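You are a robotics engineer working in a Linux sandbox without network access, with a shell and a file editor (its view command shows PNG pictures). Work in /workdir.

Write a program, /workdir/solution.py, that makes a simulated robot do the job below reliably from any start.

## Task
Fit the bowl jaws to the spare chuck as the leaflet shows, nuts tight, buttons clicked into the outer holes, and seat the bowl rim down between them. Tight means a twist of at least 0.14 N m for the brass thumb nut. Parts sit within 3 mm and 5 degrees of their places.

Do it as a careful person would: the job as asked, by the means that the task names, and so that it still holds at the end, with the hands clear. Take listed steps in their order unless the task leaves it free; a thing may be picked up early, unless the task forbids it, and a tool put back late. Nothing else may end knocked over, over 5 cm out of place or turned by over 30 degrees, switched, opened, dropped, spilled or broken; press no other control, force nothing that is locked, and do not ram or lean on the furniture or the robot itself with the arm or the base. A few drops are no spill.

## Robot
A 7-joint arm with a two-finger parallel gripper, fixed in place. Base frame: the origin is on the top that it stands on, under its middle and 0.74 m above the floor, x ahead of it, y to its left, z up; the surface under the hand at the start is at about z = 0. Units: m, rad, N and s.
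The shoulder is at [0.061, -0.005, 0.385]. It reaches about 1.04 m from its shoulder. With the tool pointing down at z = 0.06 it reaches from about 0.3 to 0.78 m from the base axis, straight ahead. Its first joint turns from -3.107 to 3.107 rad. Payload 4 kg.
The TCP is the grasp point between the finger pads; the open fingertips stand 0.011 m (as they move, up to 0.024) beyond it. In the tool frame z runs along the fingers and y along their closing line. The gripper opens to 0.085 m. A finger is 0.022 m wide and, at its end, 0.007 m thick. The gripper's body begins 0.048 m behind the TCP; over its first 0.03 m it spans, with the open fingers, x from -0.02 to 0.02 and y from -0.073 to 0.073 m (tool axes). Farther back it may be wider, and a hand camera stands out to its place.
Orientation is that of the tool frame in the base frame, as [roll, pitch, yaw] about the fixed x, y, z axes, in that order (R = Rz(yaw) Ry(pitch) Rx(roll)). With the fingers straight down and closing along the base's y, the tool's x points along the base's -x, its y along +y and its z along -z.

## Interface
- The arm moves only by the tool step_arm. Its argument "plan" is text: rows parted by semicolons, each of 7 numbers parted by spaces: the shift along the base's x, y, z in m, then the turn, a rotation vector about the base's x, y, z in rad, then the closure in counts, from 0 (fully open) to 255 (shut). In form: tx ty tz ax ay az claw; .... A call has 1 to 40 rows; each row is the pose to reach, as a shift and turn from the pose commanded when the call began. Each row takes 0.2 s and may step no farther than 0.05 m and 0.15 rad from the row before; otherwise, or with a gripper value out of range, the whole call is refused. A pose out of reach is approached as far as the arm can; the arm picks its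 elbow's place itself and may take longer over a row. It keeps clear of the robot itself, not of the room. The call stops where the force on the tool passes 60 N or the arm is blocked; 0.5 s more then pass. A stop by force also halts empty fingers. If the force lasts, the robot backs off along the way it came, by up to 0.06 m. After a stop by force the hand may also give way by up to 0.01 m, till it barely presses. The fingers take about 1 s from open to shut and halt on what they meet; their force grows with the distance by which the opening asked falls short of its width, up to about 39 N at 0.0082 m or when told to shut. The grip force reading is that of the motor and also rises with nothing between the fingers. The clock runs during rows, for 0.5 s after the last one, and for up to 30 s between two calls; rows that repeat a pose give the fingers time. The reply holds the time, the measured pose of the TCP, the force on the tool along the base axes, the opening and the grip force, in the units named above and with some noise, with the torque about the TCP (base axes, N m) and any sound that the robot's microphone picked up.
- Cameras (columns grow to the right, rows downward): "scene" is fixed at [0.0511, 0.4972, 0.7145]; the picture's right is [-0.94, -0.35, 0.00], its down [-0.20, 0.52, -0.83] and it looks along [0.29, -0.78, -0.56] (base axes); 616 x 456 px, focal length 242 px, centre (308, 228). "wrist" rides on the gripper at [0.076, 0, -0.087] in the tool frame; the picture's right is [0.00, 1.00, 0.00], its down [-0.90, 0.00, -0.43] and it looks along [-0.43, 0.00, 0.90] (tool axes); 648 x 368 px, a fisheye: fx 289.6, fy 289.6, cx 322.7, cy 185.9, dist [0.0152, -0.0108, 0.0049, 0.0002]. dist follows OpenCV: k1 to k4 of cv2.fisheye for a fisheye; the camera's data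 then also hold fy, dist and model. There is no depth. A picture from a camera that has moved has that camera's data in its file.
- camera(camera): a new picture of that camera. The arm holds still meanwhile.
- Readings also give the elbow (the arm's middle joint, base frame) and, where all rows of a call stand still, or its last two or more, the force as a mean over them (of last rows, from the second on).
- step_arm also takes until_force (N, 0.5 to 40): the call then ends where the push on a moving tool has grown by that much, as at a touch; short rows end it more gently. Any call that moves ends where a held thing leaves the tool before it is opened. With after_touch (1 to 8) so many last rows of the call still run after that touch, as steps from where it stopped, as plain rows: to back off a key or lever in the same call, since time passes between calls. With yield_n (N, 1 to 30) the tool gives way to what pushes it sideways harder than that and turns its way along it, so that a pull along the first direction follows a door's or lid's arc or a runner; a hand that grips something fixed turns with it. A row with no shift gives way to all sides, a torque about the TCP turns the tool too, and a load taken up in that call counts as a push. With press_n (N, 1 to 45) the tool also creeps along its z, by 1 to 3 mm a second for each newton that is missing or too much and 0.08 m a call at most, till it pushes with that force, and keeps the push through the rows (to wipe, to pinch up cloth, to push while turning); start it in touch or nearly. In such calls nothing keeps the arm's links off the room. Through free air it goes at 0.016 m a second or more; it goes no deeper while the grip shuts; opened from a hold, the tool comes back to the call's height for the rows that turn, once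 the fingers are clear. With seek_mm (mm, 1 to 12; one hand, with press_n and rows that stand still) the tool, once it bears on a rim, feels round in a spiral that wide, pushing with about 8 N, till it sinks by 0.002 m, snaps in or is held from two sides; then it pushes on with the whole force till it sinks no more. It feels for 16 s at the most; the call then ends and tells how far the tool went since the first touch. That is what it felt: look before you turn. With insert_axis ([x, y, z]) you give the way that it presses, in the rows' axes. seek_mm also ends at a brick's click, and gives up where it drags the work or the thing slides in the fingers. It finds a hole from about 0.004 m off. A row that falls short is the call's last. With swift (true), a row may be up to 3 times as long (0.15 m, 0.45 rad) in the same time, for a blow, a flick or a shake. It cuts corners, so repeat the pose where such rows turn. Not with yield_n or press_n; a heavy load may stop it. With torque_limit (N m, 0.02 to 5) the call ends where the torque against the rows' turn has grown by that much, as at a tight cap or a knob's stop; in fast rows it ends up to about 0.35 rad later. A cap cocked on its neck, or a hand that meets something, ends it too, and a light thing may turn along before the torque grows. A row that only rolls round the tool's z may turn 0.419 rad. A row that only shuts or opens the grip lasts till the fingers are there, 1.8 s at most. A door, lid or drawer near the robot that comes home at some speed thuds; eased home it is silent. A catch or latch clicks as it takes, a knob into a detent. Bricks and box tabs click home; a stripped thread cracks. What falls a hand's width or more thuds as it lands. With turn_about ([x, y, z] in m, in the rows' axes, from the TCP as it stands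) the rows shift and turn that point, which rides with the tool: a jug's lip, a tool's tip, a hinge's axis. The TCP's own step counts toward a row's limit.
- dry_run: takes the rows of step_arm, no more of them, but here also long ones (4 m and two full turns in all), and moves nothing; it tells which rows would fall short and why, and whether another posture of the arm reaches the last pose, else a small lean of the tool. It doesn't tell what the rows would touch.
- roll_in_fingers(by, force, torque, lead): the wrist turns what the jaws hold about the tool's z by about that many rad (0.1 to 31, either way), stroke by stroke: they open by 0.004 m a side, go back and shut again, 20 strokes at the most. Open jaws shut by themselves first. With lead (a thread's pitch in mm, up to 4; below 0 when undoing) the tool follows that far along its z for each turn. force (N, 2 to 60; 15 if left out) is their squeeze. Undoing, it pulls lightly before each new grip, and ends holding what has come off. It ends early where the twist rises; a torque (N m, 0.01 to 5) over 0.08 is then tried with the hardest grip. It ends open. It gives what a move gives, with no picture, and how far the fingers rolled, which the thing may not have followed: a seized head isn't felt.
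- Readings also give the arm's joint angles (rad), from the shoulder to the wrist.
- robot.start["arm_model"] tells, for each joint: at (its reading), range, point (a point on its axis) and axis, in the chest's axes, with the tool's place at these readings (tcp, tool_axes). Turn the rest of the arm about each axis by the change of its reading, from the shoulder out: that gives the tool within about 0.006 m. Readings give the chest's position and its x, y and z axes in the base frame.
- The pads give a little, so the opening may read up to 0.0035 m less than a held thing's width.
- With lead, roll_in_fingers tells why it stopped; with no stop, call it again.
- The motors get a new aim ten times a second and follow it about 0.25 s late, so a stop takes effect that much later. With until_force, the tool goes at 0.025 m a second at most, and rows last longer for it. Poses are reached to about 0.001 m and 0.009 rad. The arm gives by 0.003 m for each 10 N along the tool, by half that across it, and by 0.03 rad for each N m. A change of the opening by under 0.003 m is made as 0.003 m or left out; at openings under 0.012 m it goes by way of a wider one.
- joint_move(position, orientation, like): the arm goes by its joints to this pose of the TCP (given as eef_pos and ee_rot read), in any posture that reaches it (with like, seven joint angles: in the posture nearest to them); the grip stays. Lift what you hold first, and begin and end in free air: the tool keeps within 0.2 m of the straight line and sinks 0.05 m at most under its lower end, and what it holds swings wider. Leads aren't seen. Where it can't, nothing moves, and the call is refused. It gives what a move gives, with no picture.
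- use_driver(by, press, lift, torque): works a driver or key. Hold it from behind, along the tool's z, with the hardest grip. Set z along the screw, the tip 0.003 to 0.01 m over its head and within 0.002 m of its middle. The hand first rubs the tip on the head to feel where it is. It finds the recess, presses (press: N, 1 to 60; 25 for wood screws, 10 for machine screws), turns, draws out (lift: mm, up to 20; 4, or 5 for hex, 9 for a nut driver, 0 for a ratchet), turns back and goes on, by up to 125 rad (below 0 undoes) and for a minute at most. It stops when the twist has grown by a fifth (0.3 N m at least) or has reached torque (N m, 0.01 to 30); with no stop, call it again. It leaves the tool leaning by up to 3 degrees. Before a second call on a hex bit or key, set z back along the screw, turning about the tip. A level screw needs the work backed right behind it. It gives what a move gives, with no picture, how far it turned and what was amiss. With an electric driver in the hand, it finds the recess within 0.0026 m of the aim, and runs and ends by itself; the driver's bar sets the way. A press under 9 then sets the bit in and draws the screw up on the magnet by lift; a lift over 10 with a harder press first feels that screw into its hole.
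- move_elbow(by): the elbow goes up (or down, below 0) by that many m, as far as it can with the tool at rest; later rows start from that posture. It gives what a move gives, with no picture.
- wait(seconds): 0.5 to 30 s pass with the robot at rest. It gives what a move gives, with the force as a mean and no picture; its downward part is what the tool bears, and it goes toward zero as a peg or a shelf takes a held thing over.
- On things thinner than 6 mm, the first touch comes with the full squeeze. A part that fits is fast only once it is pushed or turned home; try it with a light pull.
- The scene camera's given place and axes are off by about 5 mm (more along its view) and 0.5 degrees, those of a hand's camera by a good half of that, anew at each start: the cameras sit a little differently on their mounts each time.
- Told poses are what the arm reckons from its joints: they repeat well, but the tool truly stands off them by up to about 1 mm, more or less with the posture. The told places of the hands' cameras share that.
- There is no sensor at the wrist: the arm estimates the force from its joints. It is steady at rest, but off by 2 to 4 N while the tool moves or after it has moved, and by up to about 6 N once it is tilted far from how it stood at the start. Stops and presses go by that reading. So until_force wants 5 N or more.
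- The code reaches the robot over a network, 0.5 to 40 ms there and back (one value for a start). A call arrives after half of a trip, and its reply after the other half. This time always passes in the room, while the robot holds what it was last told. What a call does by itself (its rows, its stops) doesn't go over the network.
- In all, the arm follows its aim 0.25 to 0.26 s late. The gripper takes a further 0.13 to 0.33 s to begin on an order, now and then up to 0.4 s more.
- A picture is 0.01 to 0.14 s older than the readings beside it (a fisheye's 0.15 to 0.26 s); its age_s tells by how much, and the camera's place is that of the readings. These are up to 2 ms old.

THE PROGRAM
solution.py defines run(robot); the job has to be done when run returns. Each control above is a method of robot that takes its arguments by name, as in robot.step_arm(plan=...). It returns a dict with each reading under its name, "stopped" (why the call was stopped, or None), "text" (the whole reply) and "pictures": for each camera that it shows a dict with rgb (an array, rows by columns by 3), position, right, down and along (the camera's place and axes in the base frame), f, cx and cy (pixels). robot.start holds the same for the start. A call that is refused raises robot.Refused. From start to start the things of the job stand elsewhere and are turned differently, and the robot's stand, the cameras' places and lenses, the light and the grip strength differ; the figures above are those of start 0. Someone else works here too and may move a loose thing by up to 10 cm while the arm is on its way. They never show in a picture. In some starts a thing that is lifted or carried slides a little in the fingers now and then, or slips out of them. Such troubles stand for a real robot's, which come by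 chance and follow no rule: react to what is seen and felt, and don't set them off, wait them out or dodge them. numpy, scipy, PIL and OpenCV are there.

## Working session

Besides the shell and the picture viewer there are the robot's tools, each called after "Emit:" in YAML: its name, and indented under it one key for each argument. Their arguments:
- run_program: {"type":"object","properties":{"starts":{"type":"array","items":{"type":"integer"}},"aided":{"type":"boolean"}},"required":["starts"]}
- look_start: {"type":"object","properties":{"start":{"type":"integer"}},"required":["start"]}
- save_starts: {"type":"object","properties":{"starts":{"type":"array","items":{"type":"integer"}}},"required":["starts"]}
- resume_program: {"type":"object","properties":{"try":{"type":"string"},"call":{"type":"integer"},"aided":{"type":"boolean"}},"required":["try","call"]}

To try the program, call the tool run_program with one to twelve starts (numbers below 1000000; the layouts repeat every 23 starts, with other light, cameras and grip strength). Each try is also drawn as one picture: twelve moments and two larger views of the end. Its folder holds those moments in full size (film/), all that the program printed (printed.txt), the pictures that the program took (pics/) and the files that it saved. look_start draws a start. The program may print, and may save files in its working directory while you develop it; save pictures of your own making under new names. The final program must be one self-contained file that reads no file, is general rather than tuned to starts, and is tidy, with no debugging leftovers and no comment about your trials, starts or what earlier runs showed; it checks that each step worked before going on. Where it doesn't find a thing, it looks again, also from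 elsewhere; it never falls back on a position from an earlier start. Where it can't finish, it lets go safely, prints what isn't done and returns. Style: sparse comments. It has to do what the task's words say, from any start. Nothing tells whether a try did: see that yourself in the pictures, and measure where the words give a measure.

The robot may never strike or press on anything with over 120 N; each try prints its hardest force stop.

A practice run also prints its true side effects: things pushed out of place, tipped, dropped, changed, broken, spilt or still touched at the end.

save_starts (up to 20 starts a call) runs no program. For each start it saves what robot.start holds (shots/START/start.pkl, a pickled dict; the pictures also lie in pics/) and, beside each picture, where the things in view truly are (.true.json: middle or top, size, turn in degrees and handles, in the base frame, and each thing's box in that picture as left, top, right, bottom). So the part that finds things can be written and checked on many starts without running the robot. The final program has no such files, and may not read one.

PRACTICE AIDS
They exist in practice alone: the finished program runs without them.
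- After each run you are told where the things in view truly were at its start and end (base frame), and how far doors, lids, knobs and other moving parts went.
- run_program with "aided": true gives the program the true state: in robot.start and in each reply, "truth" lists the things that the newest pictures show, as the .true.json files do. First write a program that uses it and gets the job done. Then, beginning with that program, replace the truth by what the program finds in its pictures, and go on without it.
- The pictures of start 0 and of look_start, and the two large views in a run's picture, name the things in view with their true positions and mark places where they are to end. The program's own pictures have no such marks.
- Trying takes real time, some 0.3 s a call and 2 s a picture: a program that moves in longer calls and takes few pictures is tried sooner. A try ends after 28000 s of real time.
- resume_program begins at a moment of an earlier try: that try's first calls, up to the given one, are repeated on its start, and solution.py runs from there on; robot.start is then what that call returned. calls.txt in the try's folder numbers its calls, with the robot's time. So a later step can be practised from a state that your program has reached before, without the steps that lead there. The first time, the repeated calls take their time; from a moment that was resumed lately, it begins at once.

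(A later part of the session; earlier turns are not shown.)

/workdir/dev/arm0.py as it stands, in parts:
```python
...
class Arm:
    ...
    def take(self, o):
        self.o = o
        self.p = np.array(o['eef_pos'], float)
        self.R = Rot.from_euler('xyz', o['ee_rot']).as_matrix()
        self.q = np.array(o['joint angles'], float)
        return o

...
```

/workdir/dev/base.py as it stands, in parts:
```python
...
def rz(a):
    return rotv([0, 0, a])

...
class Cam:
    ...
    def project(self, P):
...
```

Emit:
run_program:
  starts: [0]
  aided: true

```text
start 0: the program crashed; ended at 9 s after 6 calls; force stops 0; side effects: none; picture: runs/004_start0/film.png
truly, at the start (base frame, m): spare chuck middle [0.5, -0.064, 0.051], turned 139.0 degrees; jaw plate middle [0.751, -0.285, 0.023], turned 135.0 degrees; jaw plate middle [0.623, -0.167, 0.023], turned 126.0 degrees; jaw plate middle [0.725, -0.415, 0.021], turned 12.0 degrees; jaw plate middle [0.584, -0.26, 0.023], turned 135.0 degrees; turned bowl middle [0.285, 0.042, 0.046], turned 131.0 degrees; brass thumb nut middle [0.824, -0.244, 0.025], turned 135.0 degrees; rubber button middle [0.455, 0.091, 0.022], turned 131.0 degrees; rubber button middle [0.422, 0.129, 0.022], turned 131.0 degrees; brass thumb nut middle [0.781, -0.218, 0.025], turned -97.0 degrees; rubber button middle [0.389, 0.166, 0.022], turned 131.0 degrees; rubber button middle [0.357, 0.204, 0.022], turned 131.0 degrees; brass thumb nut middle [0.739, -0.159, 0.025], turned 135.0 degrees; rubber button middle [0.417, 0.058, 0.022], turned 131.0 degrees; rubber button middle [0.385, 0.096, 0.022], turned 131.0 degrees; brass thumb nut middle [0.696, -0.117, 0.025], turned 135.0 degrees
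truly, at the end (base frame, m): spare chuck middle [0.5, -0.064, 0.051], turned 139.0 degrees; jaw plate middle [0.751, -0.285, 0.023], turned 135.0 degrees; jaw plate middle [0.623, -0.167, 0.023], turned 126.0 degrees; jaw plate middle [0.725, -0.415, 0.021], turned 12.0 degrees; jaw plate middle [0.584, -0.26, 0.023], turned 135.0 degrees; turned bowl middle [0.285, 0.042, 0.046], turned 131.0 degrees; rubber button middle [0.422, 0.129, 0.022], turned 131.0 degrees; rubber button middle [0.389, 0.166, 0.022], turned 131.0 degrees; rubber button middle [0.357, 0.204, 0.022], turned 131.0 degrees; rubber button middle [0.352, 0.134, 0.022], turned 131.0 degrees; rubber button middle [0.319, 0.171, 0.022], turned 131.0 degrees; bowl jaws leaflet middle [0.315, -0.273, 0.133], turned 133.0 degrees; jaw board middle [0.689, -0.251, 0.013], turned 135.0 degrees; button board middle [0.33, 0.082, 0.009], turned 131.0 degrees
goto [ 0.52 -0.1   0.3 ] err mm [-0.1 -0.3  0.4] rot [0.0001 0.0016 0.0026] q [ 0.09  0.5   0.46  1.6  -0.24  1.1  -1.21] F [-1.2, -0.4, -0.9] gap 0.0851 t 2.7
goto [ 0.5 -0.1  0.3] err mm [0.5 0.1 0. ] rot [-0.0055  0.0008 -0.0034] q [-0.15  0.44  0.1   1.66 -0.04  1.05  0.12] F [-0.7, 0.4, -0.8] gap 0.0851 t 5.5
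goto [ 0.48 -0.12  0.3 ] err mm [ 0.2 -0.3 -0.1] rot [-0.0012 -0.0011 -0.0014] q [-0.36  0.41 -0.11  1.7   0.05  1.03  0.99] F [1.1, -1.7, -1.1] gap 0.0851 t 7.4
time_s: 7.4
eef_pos: [0.4802, -0.1203, 0.2999]
ee_rot: [3.14, 0.0, 0.757]
contact_force: [1.1, -1.7, -1.1]
moment: [0.52, 0.42, 0.06]
finger_gap: 0.0851
grip_force: 0.0
joint angles: [-0.358, 0.412, -0.108, 1.702, 0.051, 1.028, 0.991]
elbow: [0.215, -0.0639, 0.7709]
joints allow a turn about the tool's z of: [5.236, -3.142]
chest position: [0.0, 0.0, 0.3847]
chest axes: [[1.0, 0.0, 0.0], [0.0, 1.0, 0.0], [0.0, 0.0, 1.0]] dict_keys(['stopped', 'text', 'time_s', 'eef_pos', 'ee_rot', 'contact_force', 'moment', 'finger_gap', 'grip_force', 'joint angles', 'elbow', "joints allow a turn about the tool's z of", 'chest position', 'chest axes', 'truth', 'pictures'])
every row is in reach
goto [ 0.4088 -0.2012  0.2405] err mm [-0.  -0.1  0.6] rot [ 0.0029 -0.0049  0.0004] q [-0.16  0.61  0.07  1.74  0.44  1.13  0.75] F [0.9, 2.3, -1.8] gap 0.0851 t 8.8
Traceback (most recent call last):
  File "solution.py", line 129, in run
    a.look('leaf')
    ~~~~~~^^^^^^^^
  File "solution.py", line 107, in look
    o = self.take(self.r.camera(camera='wrist'))
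  File "solution.py", line 76, in take
    self.p = np.array(o['eef_pos'], float)
                      ~^^^^^^^^^^^
KeyError: 'eef_pos'
```

```bash
cd /workdir/dev; ls ../runs/004_start0 ../runs/004_start0/pics; cat ../runs/004_start0/calls.txt | cut -c1-200; python3 - <<'E'
s=open('arm0.py').read()
s=s.replace("""        o = self.take(self.r.camera(camera='wrist'))
""","""        o = self.r.camera(camera='wrist')
        o['state'] = {k: v for k, v in self.o.items() if k != 'pictures'}
""")
open('arm0.py','w').write(s)
E
cat base.py arm0.py ex1.py > ../solution.py
```

```text
../runs/004_start0:
calls.txt
film
film.png
pics
printed.txt
solution.py

../runs/004_start0/pics:
000_scene.json
000_scene.png
000_wrist.json
000_wrist.png
007_wrist.json
007_wrist.png
1 2.7 s step_arm
2 5.5 s step_arm
3 7.4 s step_arm
4 7.5 s dry_run
5 8.8 s step_arm
6 8.8 s camera
```

Emit:
run_program:
  starts: [0]
  aided: true

```text
start 0: the program ran to its end; ended at 39 s after 41 calls; force stops 0; side effects: none; picture: runs/005_start0/film.png
truly, at the start (base frame, m): spare chuck middle [0.5, -0.064, 0.051], turned 139.0 degrees; jaw plate middle [0.751, -0.285, 0.023], turned 135.0 degrees; jaw plate middle [0.623, -0.167, 0.023], turned 126.0 degrees; jaw plate middle [0.725, -0.415, 0.021], turned 12.0 degrees; jaw plate middle [0.584, -0.26, 0.023], turned 135.0 degrees; turned bowl middle [0.285, 0.042, 0.046], turned 131.0 degrees; brass thumb nut middle [0.824, -0.244, 0.025], turned 135.0 degrees; rubber button middle [0.455, 0.091, 0.022], turned 131.0 degrees; rubber button middle [0.422, 0.129, 0.022], turned 131.0 degrees; brass thumb nut middle [0.781, -0.218, 0.025], turned -97.0 degrees; rubber button middle [0.389, 0.166, 0.022], turned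 131.0 degrees; rubber button middle [0.357, 0.204, 0.022], turned 131.0 degrees; brass thumb nut middle [0.739, -0.159, 0.025], turned 135.0 degrees; rubber button middle [0.417, 0.058, 0.022], turned 131.0 degrees; rubber button middle [0.385, 0.096, 0.022], turned 131.0 degrees; brass thumb nut middle [0.696, -0.117, 0.025], turned 135.0 degrees
truly, at the end (base frame, m): spare chuck middle [0.5, -0.064, 0.051], turned 139.0 degrees; jaw plate middle [0.751, -0.285, 0.023], turned 135.0 degrees; jaw plate middle [0.623, -0.167, 0.023], turned 126.0 degrees; jaw plate middle [0.725, -0.415, 0.021], turned 12.0 degrees; jaw plate middle [0.584, -0.26, 0.023], turned 135.0 degrees; turned bowl middle [0.285, 0.042, 0.046], turned 131.0 degrees; rubber button middle [0.455, 0.091, 0.022], turned 131.0 degrees; rubber button middle [0.422, 0.129, 0.022], turned 131.0 degrees; rubber button middle [0.389, 0.166, 0.022], turned 131.0 degrees; rubber button middle [0.357, 0.204, 0.022], turned 131.0 degrees; rubber button middle [0.417, 0.058, 0.022], turned 131.0 degrees; rubber button middle [0.385, 0.096, 0.022], turned 131.0 degrees; brass thumb nut middle [0.696, -0.117, 0.025], turned 135.0 degrees; rubber button middle [0.352, 0.134, 0.022], turned 131.0 degrees; rubber button middle [0.319, 0.171, 0.022], turned 131.0 degrees; button board middle [0.33, 0.082, 0.009], turned 131.0 degrees
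 -0.3] gap 0.0851 t 12.8
goto [ 0.48 -0.12  0.3 ] err mm [0.6 0.  0.1] rot [-0.0012 -0.0011 -0.0024] q [-0.36  0.41 -0.11  1.7   0.05  1.03  0.99] F [-1.8, -0.4, -0.3] gap 0.0851 t 14.6
goto [ 0.4703 -0.0598  0.15  ] err mm [-0.2 -0.6 -0.2] rot [ 0.0019  0.0018 -0.0004] q [-0.08  0.63  0.11  1.95 -0.12  0.57  0.12] F [0.4, 0.0, -0.2] gap 0.0851 t 16.6
goto [ 0.5021 -0.0341  0.15  ] err mm [-0.5 -0.3 -0.2] rot [-0.0001 -0.0016  0.0006] q [ 0.27  0.71  0.52  1.87 -0.53  0.7  -1.08] F [-0.4, 1.2, -1.2] gap 0.0851 t 19.4
goto [ 0.53  -0.064  0.15 ] err mm [-0.1  0.2 -0.4] rot [-0.0006 -0.      0.0004] q [ 0.41  0.88  0.91  1.77 -0.85  0.94 -2.28] F [0.3, 0.3, -0.4] gap 0.0851 t 22.1
goto [ 0.5312 -0.064   0.1388] err mm [0.2 0.  0.3] rot [ 0.0014  0.     -0.0011] q [ 0.29  1.16  0.89  1.23 -0.64  1.52 -2.56] F [1.3, 0.7, -0.4] gap 0.0851 t 23.5
goto [ 0.55 -0.12  0.2 ] err mm [-0.2 -0.1  0.1] rot [ 0.0036 -0.002   0.0006] q [ 0.3   0.84  0.94  1.62 -0.76  1.08 -2.28] F [1.1, 2.5, -0.8] gap 0.0851 t 24.9
goto [ 0.6542 -0.167   0.1488] err mm [-5.7  2.7  2.7] rot [-0.0033 -0.0219 -0.0021] q [-0.21  1.48  0.98  0.04 -0.87  2.05 -2.88] F [-0.7, 1.2, -0.6] gap 0.0851 t 27.1
goto [ 0.6542 -0.167   0.0488] err mm [-6.2  2.4  3.5] rot [-0.0015 -0.0219 -0.0029] q [-0.2   1.61  1.03  0.06 -0.93  1.91 -2.88] F [0.7, 0.5, -0.2] gap 0.0851 t 28.3
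goto [ 0.65  -0.167  0.08 ] err mm [-5.5  2.4  3.1] rot [ 0.0016 -0.025  -0.0016] q [ 0.19  1.26  1.07  1.27 -1.13  1.2  -2.21] F [-0.3, -0.3, -1.1] gap 0.0851 t 30.4
goto [ 0.7   -0.117  0.06 ] err mm [-5.9  2.5  2.7] rot [ 0.0016 -0.023   0.0004] q [ 0.22  1.34  1.05  1.08 -1.12  1.23 -2.41] F [0.0, -0.7, -0.8] gap 0.0851 t 31.6
goto [ 0.65  -0.117  0.2  ] err mm [-5.7  2.9  3.2] rot [ 0.0016 -0.026  -0.0016] q [ 0.3   1.08  1.16  1.27 -0.98  1.36 -2.34] F [0.4, 0.6, -0.3] gap 0.0851 t 33.1
goto [0.455 0.091 0.2  ] err mm [-6.   2.8  2.5] rot [ 0.0016 -0.028  -0.0016] q [ 1.05  0.85  1.33  2.01 -0.98  1.09 -2.41] F [-0.4, 2.1, 0.5] gap 0.0851 t 35.2
goto [0.455 0.091 0.06 ] err mm [-5.8  1.7  2.2] rot [ 0.0016 -0.025  -0.0016] q [ 0.91  1.11  1.05  2.07 -1.37  0.91 -2.16] F [-0.1, 0.9, -1.7] gap 0.0851 t 36.8
goto [0.455 0.091 0.15 ] err mm [-6.   2.2  3. ] rot [ 0.0036 -0.026  -0.0015] q [ 1.    0.93  1.22  2.05 -1.11  1.01 -2.33] F [0.7, -0.6, -0.7] gap 0.0851 t 38.0
goto [0.33  0.042 0.15 ] err mm [-5.9  2.2  3. ] rot [ 0.0056 -0.028  -0.0015] q [ 1.02  0.78  1.29  2.47 -1.2   0.81 -1.95] F [0.8, 1.0, -0.6] gap 0.0851 t 39.3
```

```bash
cd /workdir/runs/005_start0; ls . pics; python3 - <<'E'
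from PIL import Image
import glob
fs=sorted(glob.glob('pics/*_wrist.png'))[1:]
W=Image.new('RGB',(648*3,368*4))
W.paste(Image.open(fs[0]).rotate(180).resize((648*3,368*3),Image.LANCZOS),(0,0))
for i,f in enumerate(fs[1:4]):
    W.paste(Image.open(f).rotate(180),(648*i,368*3))
W.save('/tmp/leaf.png')
E
```

```text
.:
000_leaf.pkl
001_leaf.pkl
002_leaf.pkl
003_leaf.pkl
004_chuck.pkl
005_chuck.pkl
006_chuck.pkl
007_chucktop.pkl
008_platetop.pkl
009_platetop.pkl
010_plate.pkl
011_nut.pkl
012_buttons.pkl
013_buttons.pkl
014_bowl.pkl
calls.txt
film
film.png
pics
printed.txt
solution.py

pics:
000_scene.json
000_scene.png
000_wrist.json
000_wrist.png
007_wrist.json
007_wrist.png
010_wrist.json
010_wrist.png
014_wrist.json
014_wrist.png
017_wrist.json
017_wrist.png
021_wrist.json
021_wrist.png
023_wrist.json
023_wrist.png
026_wrist.json
026_wrist.png
028_wrist.json
028_wrist.png
031_wrist.json
031_wrist.png
034_wrist.json
034_wrist.png
036_wrist.json
036_wrist.png
038_wrist.json
038_wrist.png
042_wrist.json
042_wrist.png
044_wrist.json
044_wrist.png
047_wrist.json
047_wrist.png
```

View /tmp/leaf.png

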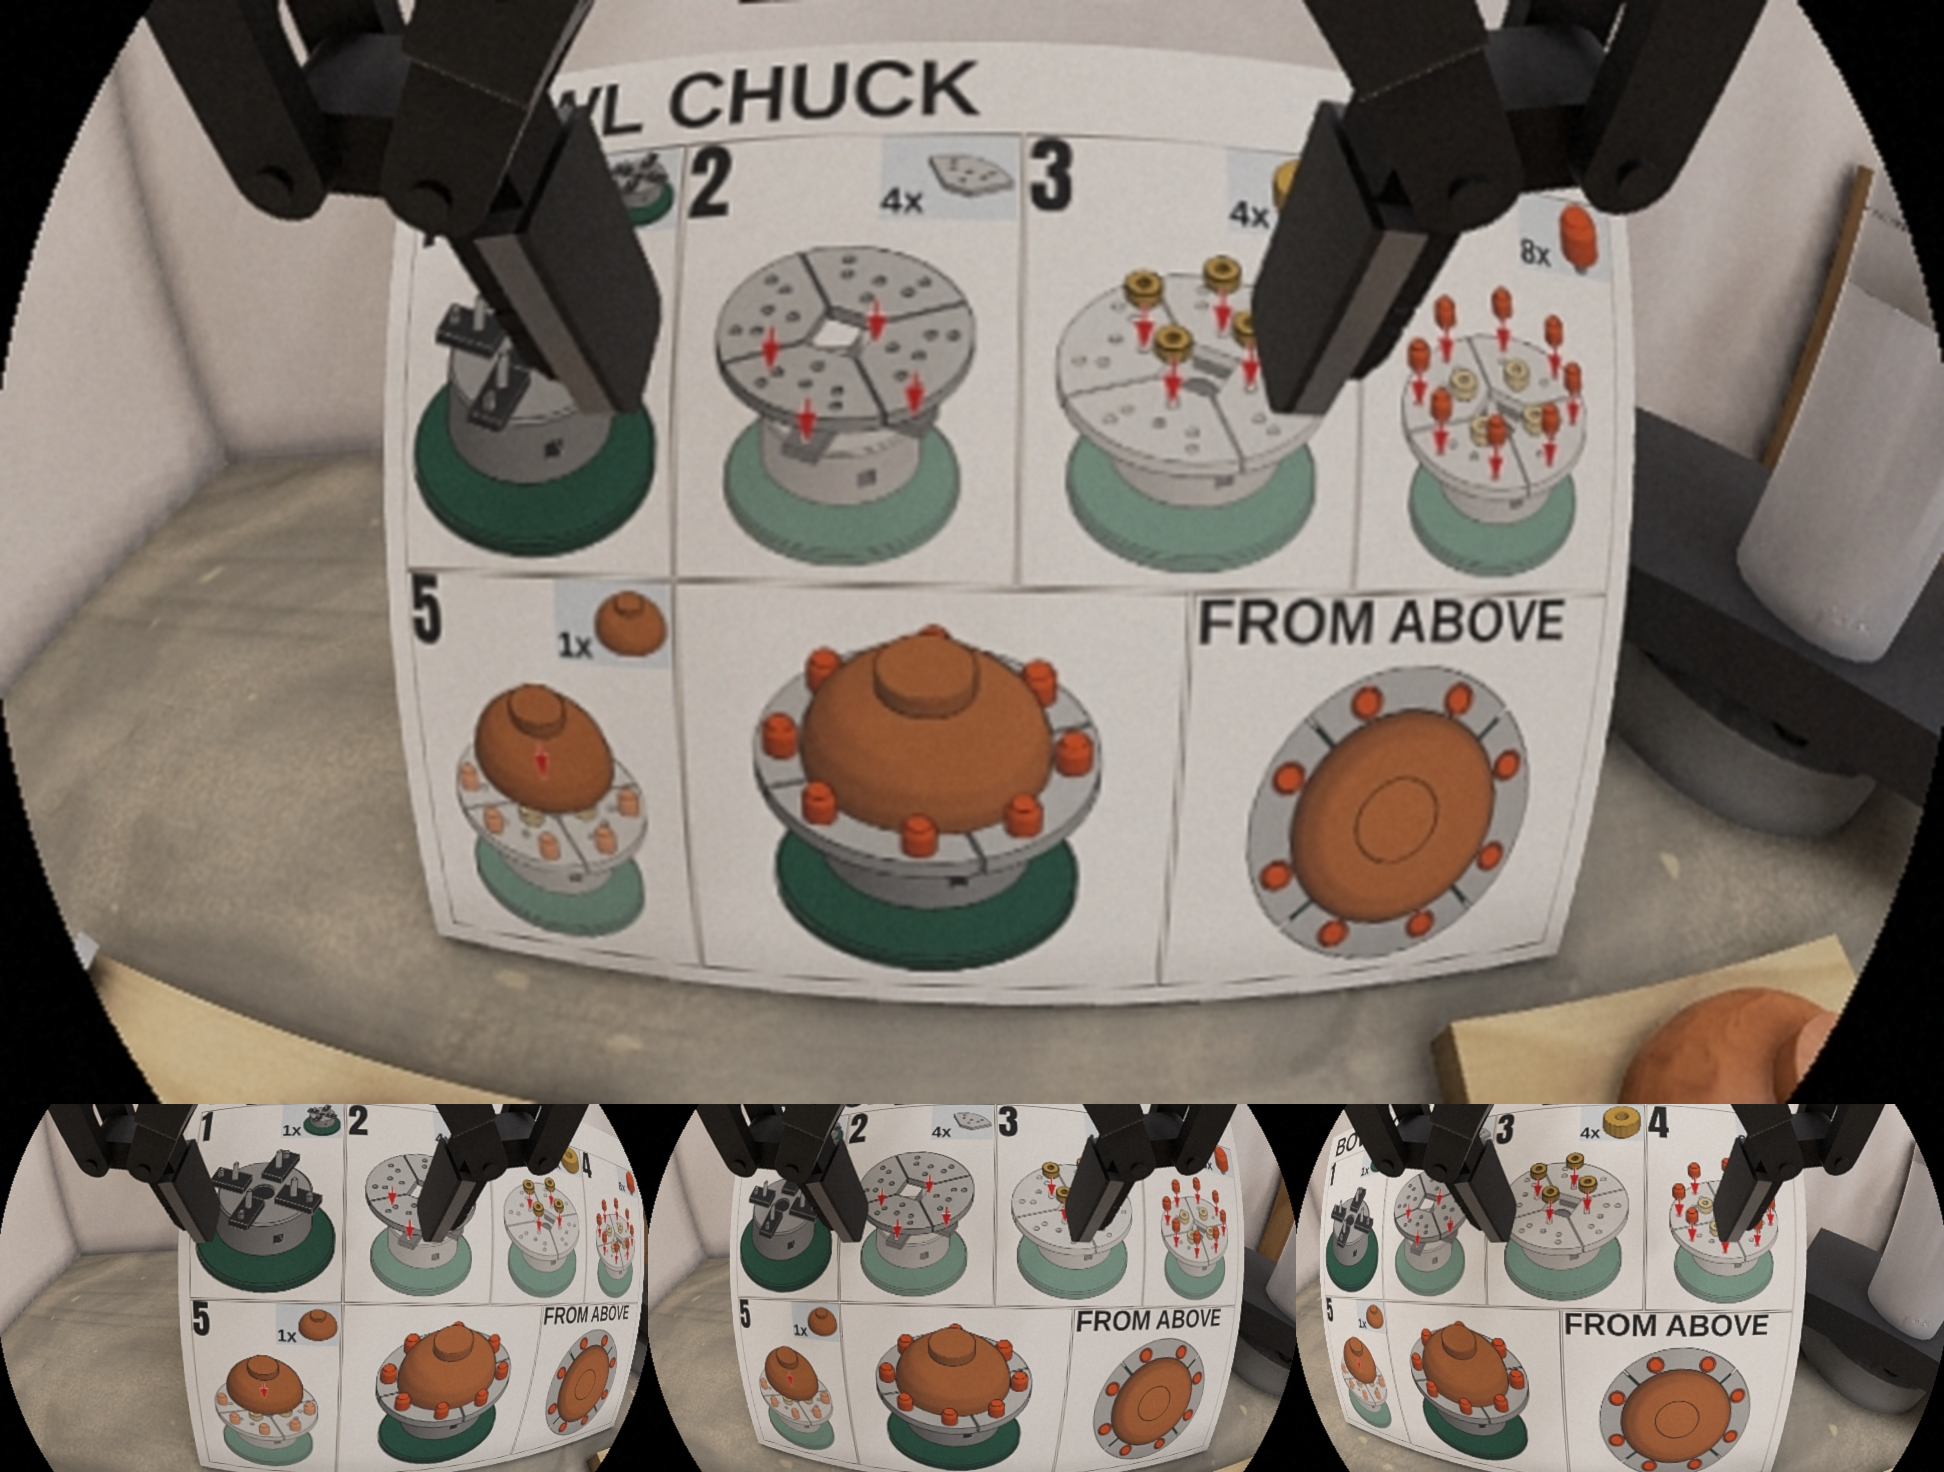

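```bash
cd /workdir/runs/005_start0; python3 - <<'E'
from PIL import Image
import glob
fs=sorted(glob.glob('pics/*_wrist.png'))[5:]
W=Image.new('RGB',(648*3,368*4))
for i,f in enumerate(fs):
    W.paste(Image.open(f),(648*(i%3),368*(i//3)))
W.save('/tmp/p.png')
E
```

```text
(no output)
```

View /tmp/p.png

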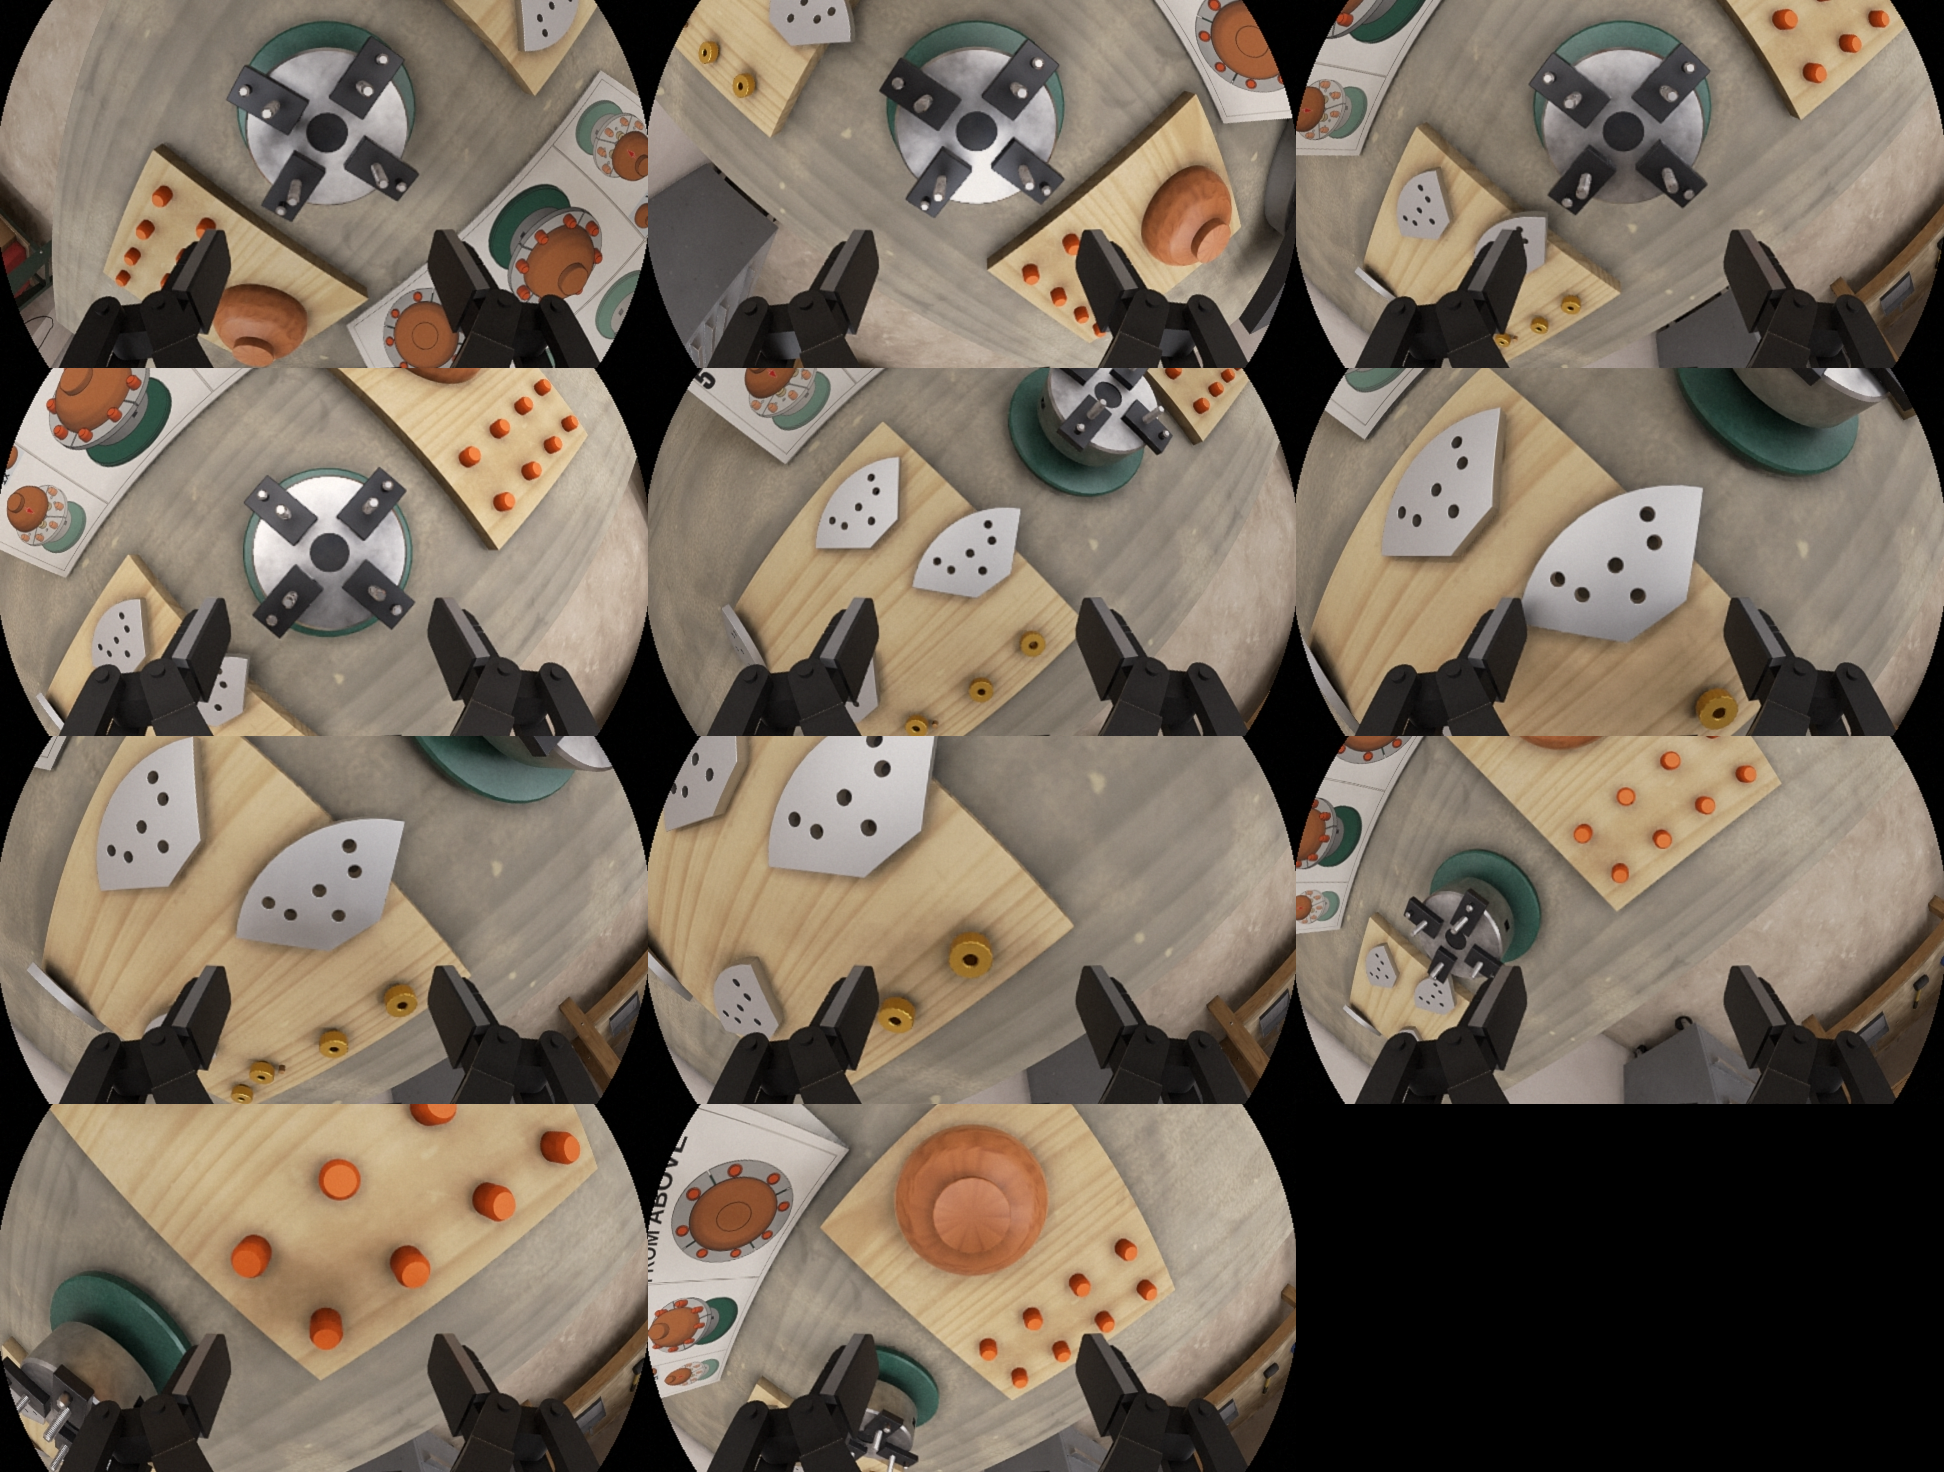

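```bash
cd /workdir/runs/005_start0; python3 - <<'E'
from PIL import Image
W=Image.new('RGB',(1800,1500))
def crop(f,box,s): 
    im=Image.open('pics/'+f).crop(box); return im.resize((im.width*s,im.height*s),Image.BICUBIC)
W.paste(crop('021_wrist.png',(215,15,440,235),4),(0,0))
W.paste(crop('034_wrist.png',(210,100,435,290),4),(900,0))
W.paste(crop('044_wrist.png',(0,220,225,368),4),(0,900))
W.paste(crop('036_wrist.png',(220,230,445,368),4),(900,900))
W.save('/tmp/p.png')
E
```

```text
(no output)
```

View /tmp/p.png

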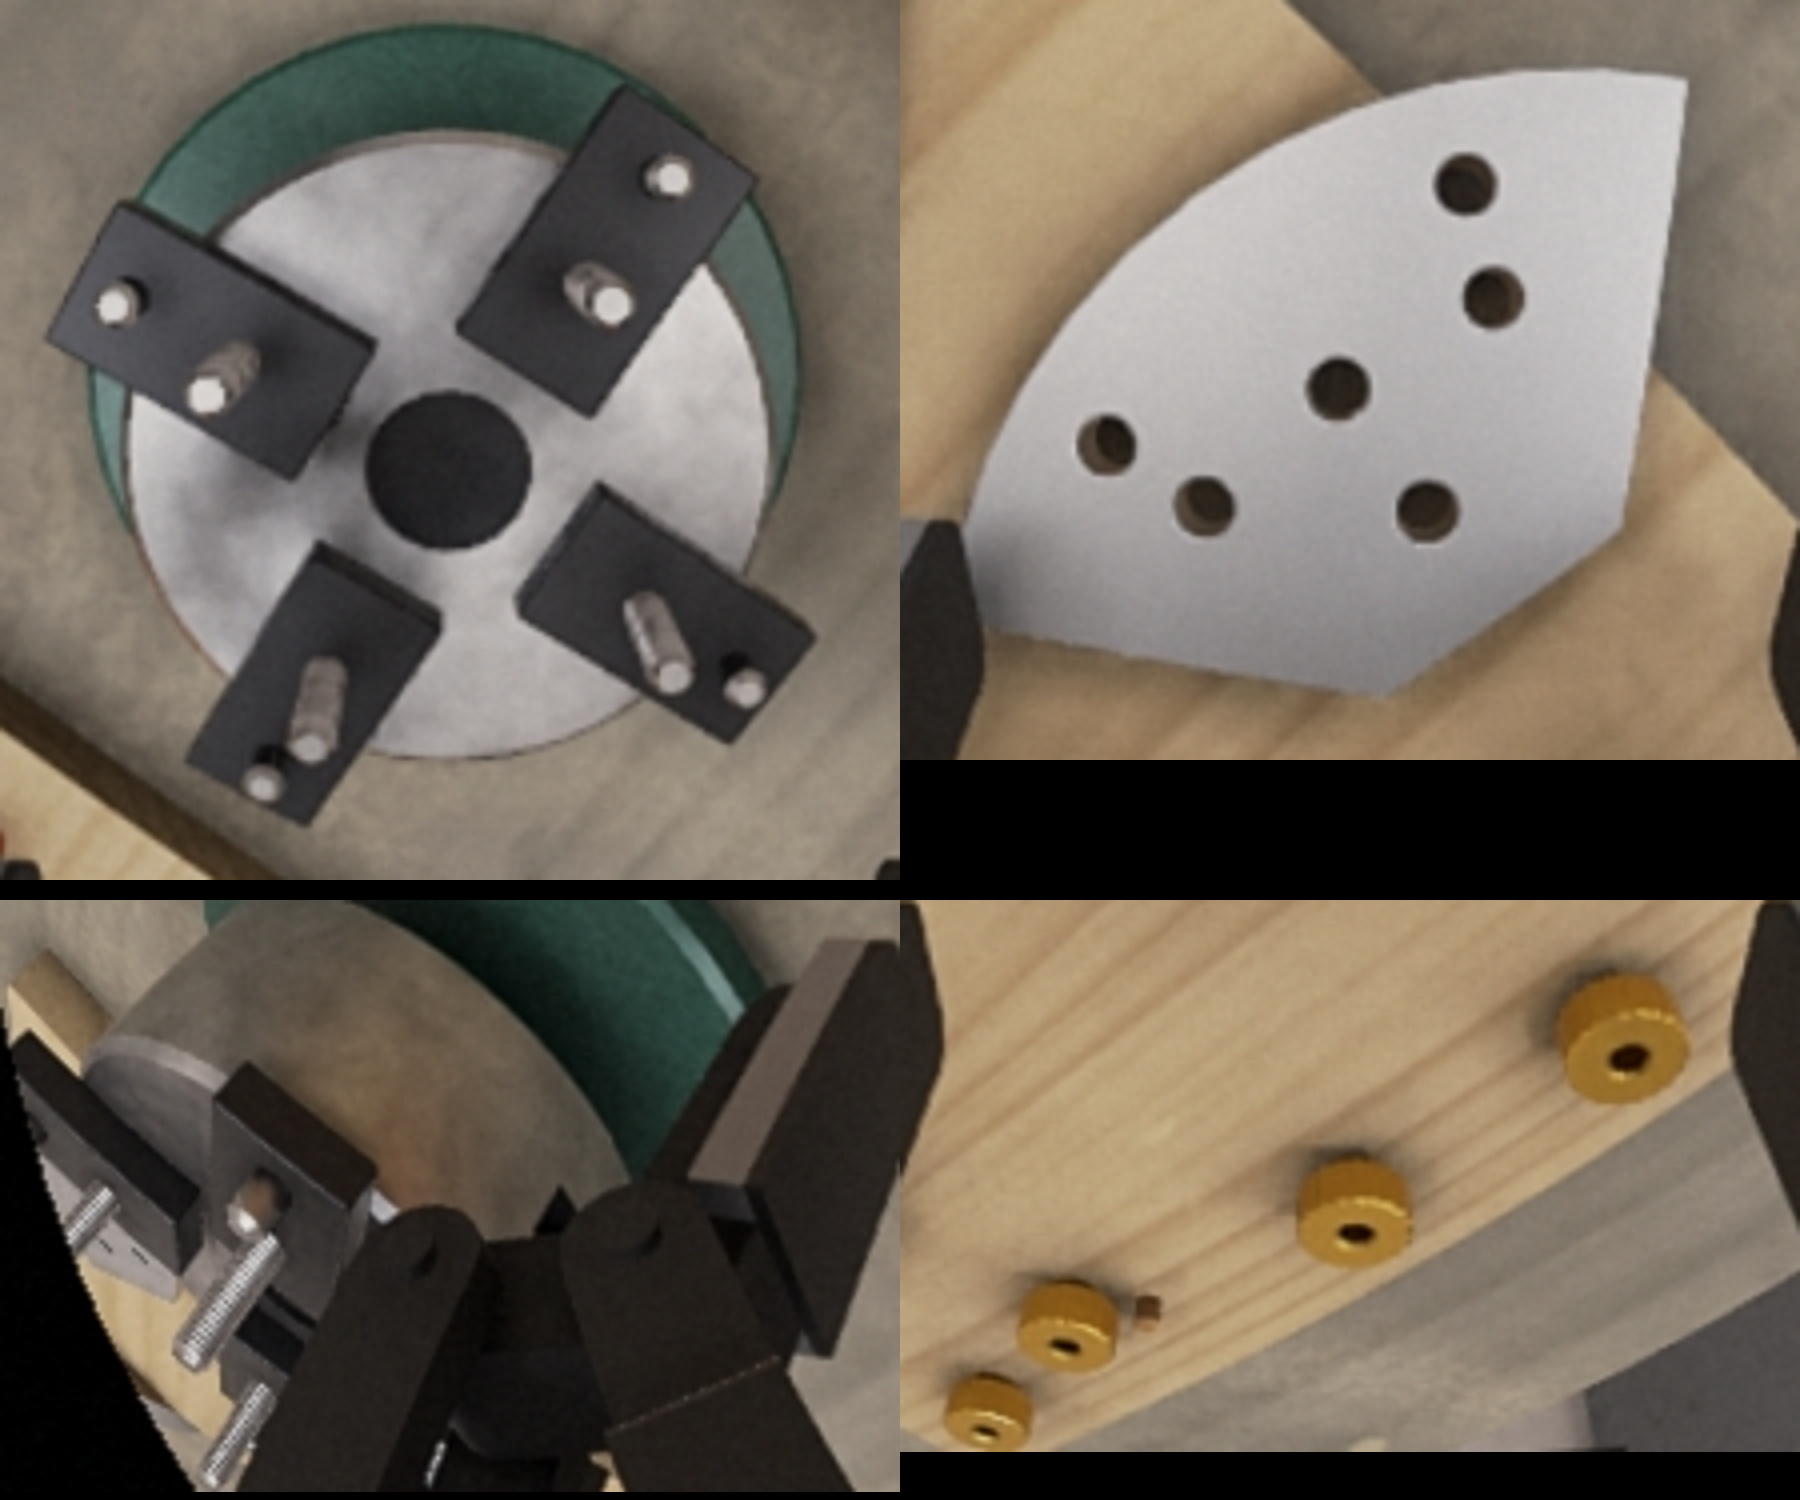

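```bash
cd /workdir/dev; cat > tools.py <<'E'
import sys,pickle,glob,json
sys.path.insert(0,'/workdir/dev')
from base import *
from PIL import Image
def load(f):
    o=pickle.load(open(f,'rb')); c=Cam(o['pictures']['wrist']); c.o=o; return c
def rect(c,ctr,z,half,res,yaw=0):
    n=int(2*half/res); g=(np.arange(n)-n/2+.5)*res
    X,Y=np.meshgrid(g,-g)
    P=np.stack([X,Y,0*X],-1)@rz(yaw).T+[ctr[0],ctr[1],z]
    uv=c.project(P).astype(np.float32)
    return cv2.remap(c.rgb,uv[...,0],uv[...,1],cv2.INTER_CUBIC)
def grid(im,half,res,step=0.01):
    im=im.copy(); n=im.shape[0]
    for k in range(-int(half/step),int(half/step)+1):
        i=int(round(n/2-.5+k*step/res))
        if 0<=i<n:
            col=np.array([255,0,0]) if k==0 else np.array([0,255,255])
            im[i,:]=im[i,:]*.6+col*.4; im[:,i]=im[:,i]*.6+col*.4
    return im
def tile(ims,cols):
    h=max(i.shape[0] for i in ims); w=max(i.shape[1] for i in ims)
    W=np.zeros((h*((len(ims)+cols-1)//cols),w*cols,3),np.uint8)
    for k,i in enumerate(ims):
        if i.ndim==2: i=np.dstack([i]*3)
        W[(k//cols)*h:(k//cols)*h+i.shape[0],(k%cols)*w:(k%cols)*w+i.shape[1]]=i
    return W
def save(im,f='/tmp/p.png'): Image.fromarray(im).save(f)
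E
python3 - <<'E'
from tools import *
d='/workdir/runs/005_start0/'
ims=[]
for f in ['009_platetop','010_plate']:
    c=load(d+f+'.pkl'); ims.append(grid(rect(c,[0.623,-0.167],0.028,0.065,0.00015,math.radians(126)),0.065,0.00015))
for f in ['004_chuck','007_chucktop']:
    c=load(d+f+'.pkl'); ims.append(grid(rect(c,[0.5,-0.064],0.076,0.065,0.00015,math.radians(139)),0.065,0.00015))
save(tile(ims,2))
print(c.o['truth'] if 'truth' in c.o else c.o.keys())
for f in sorted(glob.glob(d+'0*.pkl')):
    c=load(f); s=c.o['state']; R=Rot.from_euler('xyz',s['ee_rot']).as_matrix()
    print(f[-16:],(R.T@(c.pos-s['eef_pos'])*1000).round(2), np.degrees(Rot.from_matrix(R.T@c.R).as_euler('xyz')).round(3))
E
```

```text
[{'name': 'spare chuck', 'centre': [0.5, -0.064, 0.051], 'size': [0.14, 0.14, 0.102], 'yaw': 139.0, 'tilt': 0, 'foot_top_z': [0.0, 0.102]}, {'name': 'jaw plate', 'centre': [0.751, -0.285, 0.023], 'size': [0.107, 0.059, 0.01], 'yaw': 135.0, 'tilt': 0, 'foot_top_z': [0.018, 0.028]}, {'name': 'jaw plate', 'centre': [0.623, -0.167, 0.023], 'size': [0.107, 0.059, 0.01], 'yaw': 126.0, 'tilt': 0, 'foot_top_z': [0.018, 0.028]}, {'name': 'jaw plate', 'centre': [0.725, -0.415, 0.021], 'size': [0.107, 0.059, 0.01], 'yaw': 12.0, 'tilt': 29, 'foot_top_z': [-0.011, 0.052]}, {'name': 'jaw plate', 'centre': [0.584, -0.26, 0.023], 'size': [0.107, 0.059, 0.01], 'yaw': 135.0, 'tilt': 0, 'foot_top_z': [0.018, 0.028]}, {'name': 'turned bowl', 'centre': [0.285, 0.042, 0.046], 'size': [0.112, 0.112, 0.056], 'yaw': 131.0, 'tilt': 0, 'foot_top_z': [0.018, 0.074]}, {'name': 'rubber button', 'centre': [0.455, 0.091, 0.022], 'size': [0.016, 0.016, 0.025], 'yaw': 131.0, 'tilt': 0, 'foot_top_z': [0.009, 0.034]}, {'name': 'rubber button', 'centre': [0.422, 0.129, 0.022], 'size': [0.016, 0.016, 0.025],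 'yaw': 131.0, 'tilt': 0, 'foot_top_z': [0.009, 0.034]}, {'name': 'brass thumb nut', 'centre': [0.781, -0.218, 0.025], 'size': [0.021, 0.021, 0.014], 'yaw': -97.0, 'tilt': 0, 'foot_top_z': [0.018, 0.032]}, {'name': 'rubber button', 'centre': [0.389, 0.166, 0.022], 'size': [0.016, 0.016, 0.025], 'yaw': 131.0, 'tilt': 0, 'foot_top_z': [0.009, 0.034]}, {'name': 'rubber button', 'centre': [0.357, 0.204, 0.022], 'size': [0.016, 0.016, 0.025], 'yaw': 131.0, 'tilt': 0, 'foot_top_z': [0.009, 0.034]}, {'name': 'rubber button', 'centre': [0.417, 0.058, 0.022], 'size': [0.016, 0.016, 0.025], 'yaw': 131.0, 'tilt': 0, 'foot_top_z': [0.009, 0.034]}, {'name': 'rubber button', 'centre': [0.385, 0.096, 0.022], 'size': [0.016, 0.016, 0.025], 'yaw': 131.0, 'tilt': 0, 'foot_top_z': [0.009, 0.034]}, {'name': 'rubber button', 'centre': [0.352, 0.134, 0.022], 'size': [0.016, 0.016, 0.025], 'yaw': 131.0, 'tilt': 0, 'foot_top_z': [0.009, 0.034]}, {'name': 'rubber button', 'centre': [0.319, 0.171, 0.022], 'size': [0.016, 0.016, 0.025], 'yaw': 131.0, 'tilt': 0, 'foot_top_z': [0.009, 0.034]}, {'name': 'jaw board', 'centre': [0.689, -0.251, 0.013], 'size': [0.27, 0.26, 0.025], 'yaw': 135.0, 'tilt': 0, 'foot_top_z': [0.0, 0.025]}]
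rt0/000_leaf.pkl [ 76.68  -0.15 -87.09] [-25.503  -0.185  89.943]
rt0/001_leaf.pkl [ 76.47  -0.43 -87.32] [-2.5451e+01  1.8000e-02  8.9859e+01]
rt0/002_leaf.pkl [ 7.674e+01  6.000e-02 -8.713e+01] [-2.5436e+01 -7.3000e-02  8.9870e+01]
rt0/003_leaf.pkl [ 7.658e+01  2.000e-02 -8.727e+01] [-25.423  -0.161  89.85 ]
t0/004_chuck.pkl [ 76.69  -0.22 -87.15] [-25.551  -0.15   90.098]
t0/005_chuck.pkl [ 75.79  -0.15 -87.1 ] [-2.5674e+01  1.3000e-02  9.0043e+01]
t0/006_chuck.pkl [ 75.9    0.28 -87.3 ] [-25.455   0.219  90.029]
007_chucktop.pkl [ 75.94   0.23 -86.76] [-25.445   0.16   89.848]
008_platetop.pkl [ 76.27   0.27 -87.07] [-25.56    0.177  89.913]
009_platetop.pkl [ 76.03   0.34 -87.28] [-25.586   0.148  89.927]
t0/010_plate.pkl [ 76.03   0.22 -87.73] [-25.484   0.185  89.947]
art0/011_nut.pkl [ 75.81   0.47 -87.47] [-25.457   0.149  90.038]
/012_buttons.pkl [ 75.89   0.41 -87.26] [-25.445   0.158  89.935]
/013_buttons.pkl [ 75.74   0.42 -87.42] [-25.414   0.162  89.943]
rt0/014_bowl.pkl [ 76.49   0.36 -86.98] [-2.5455e+01  8.9000e-02  8.9979e+01]
```

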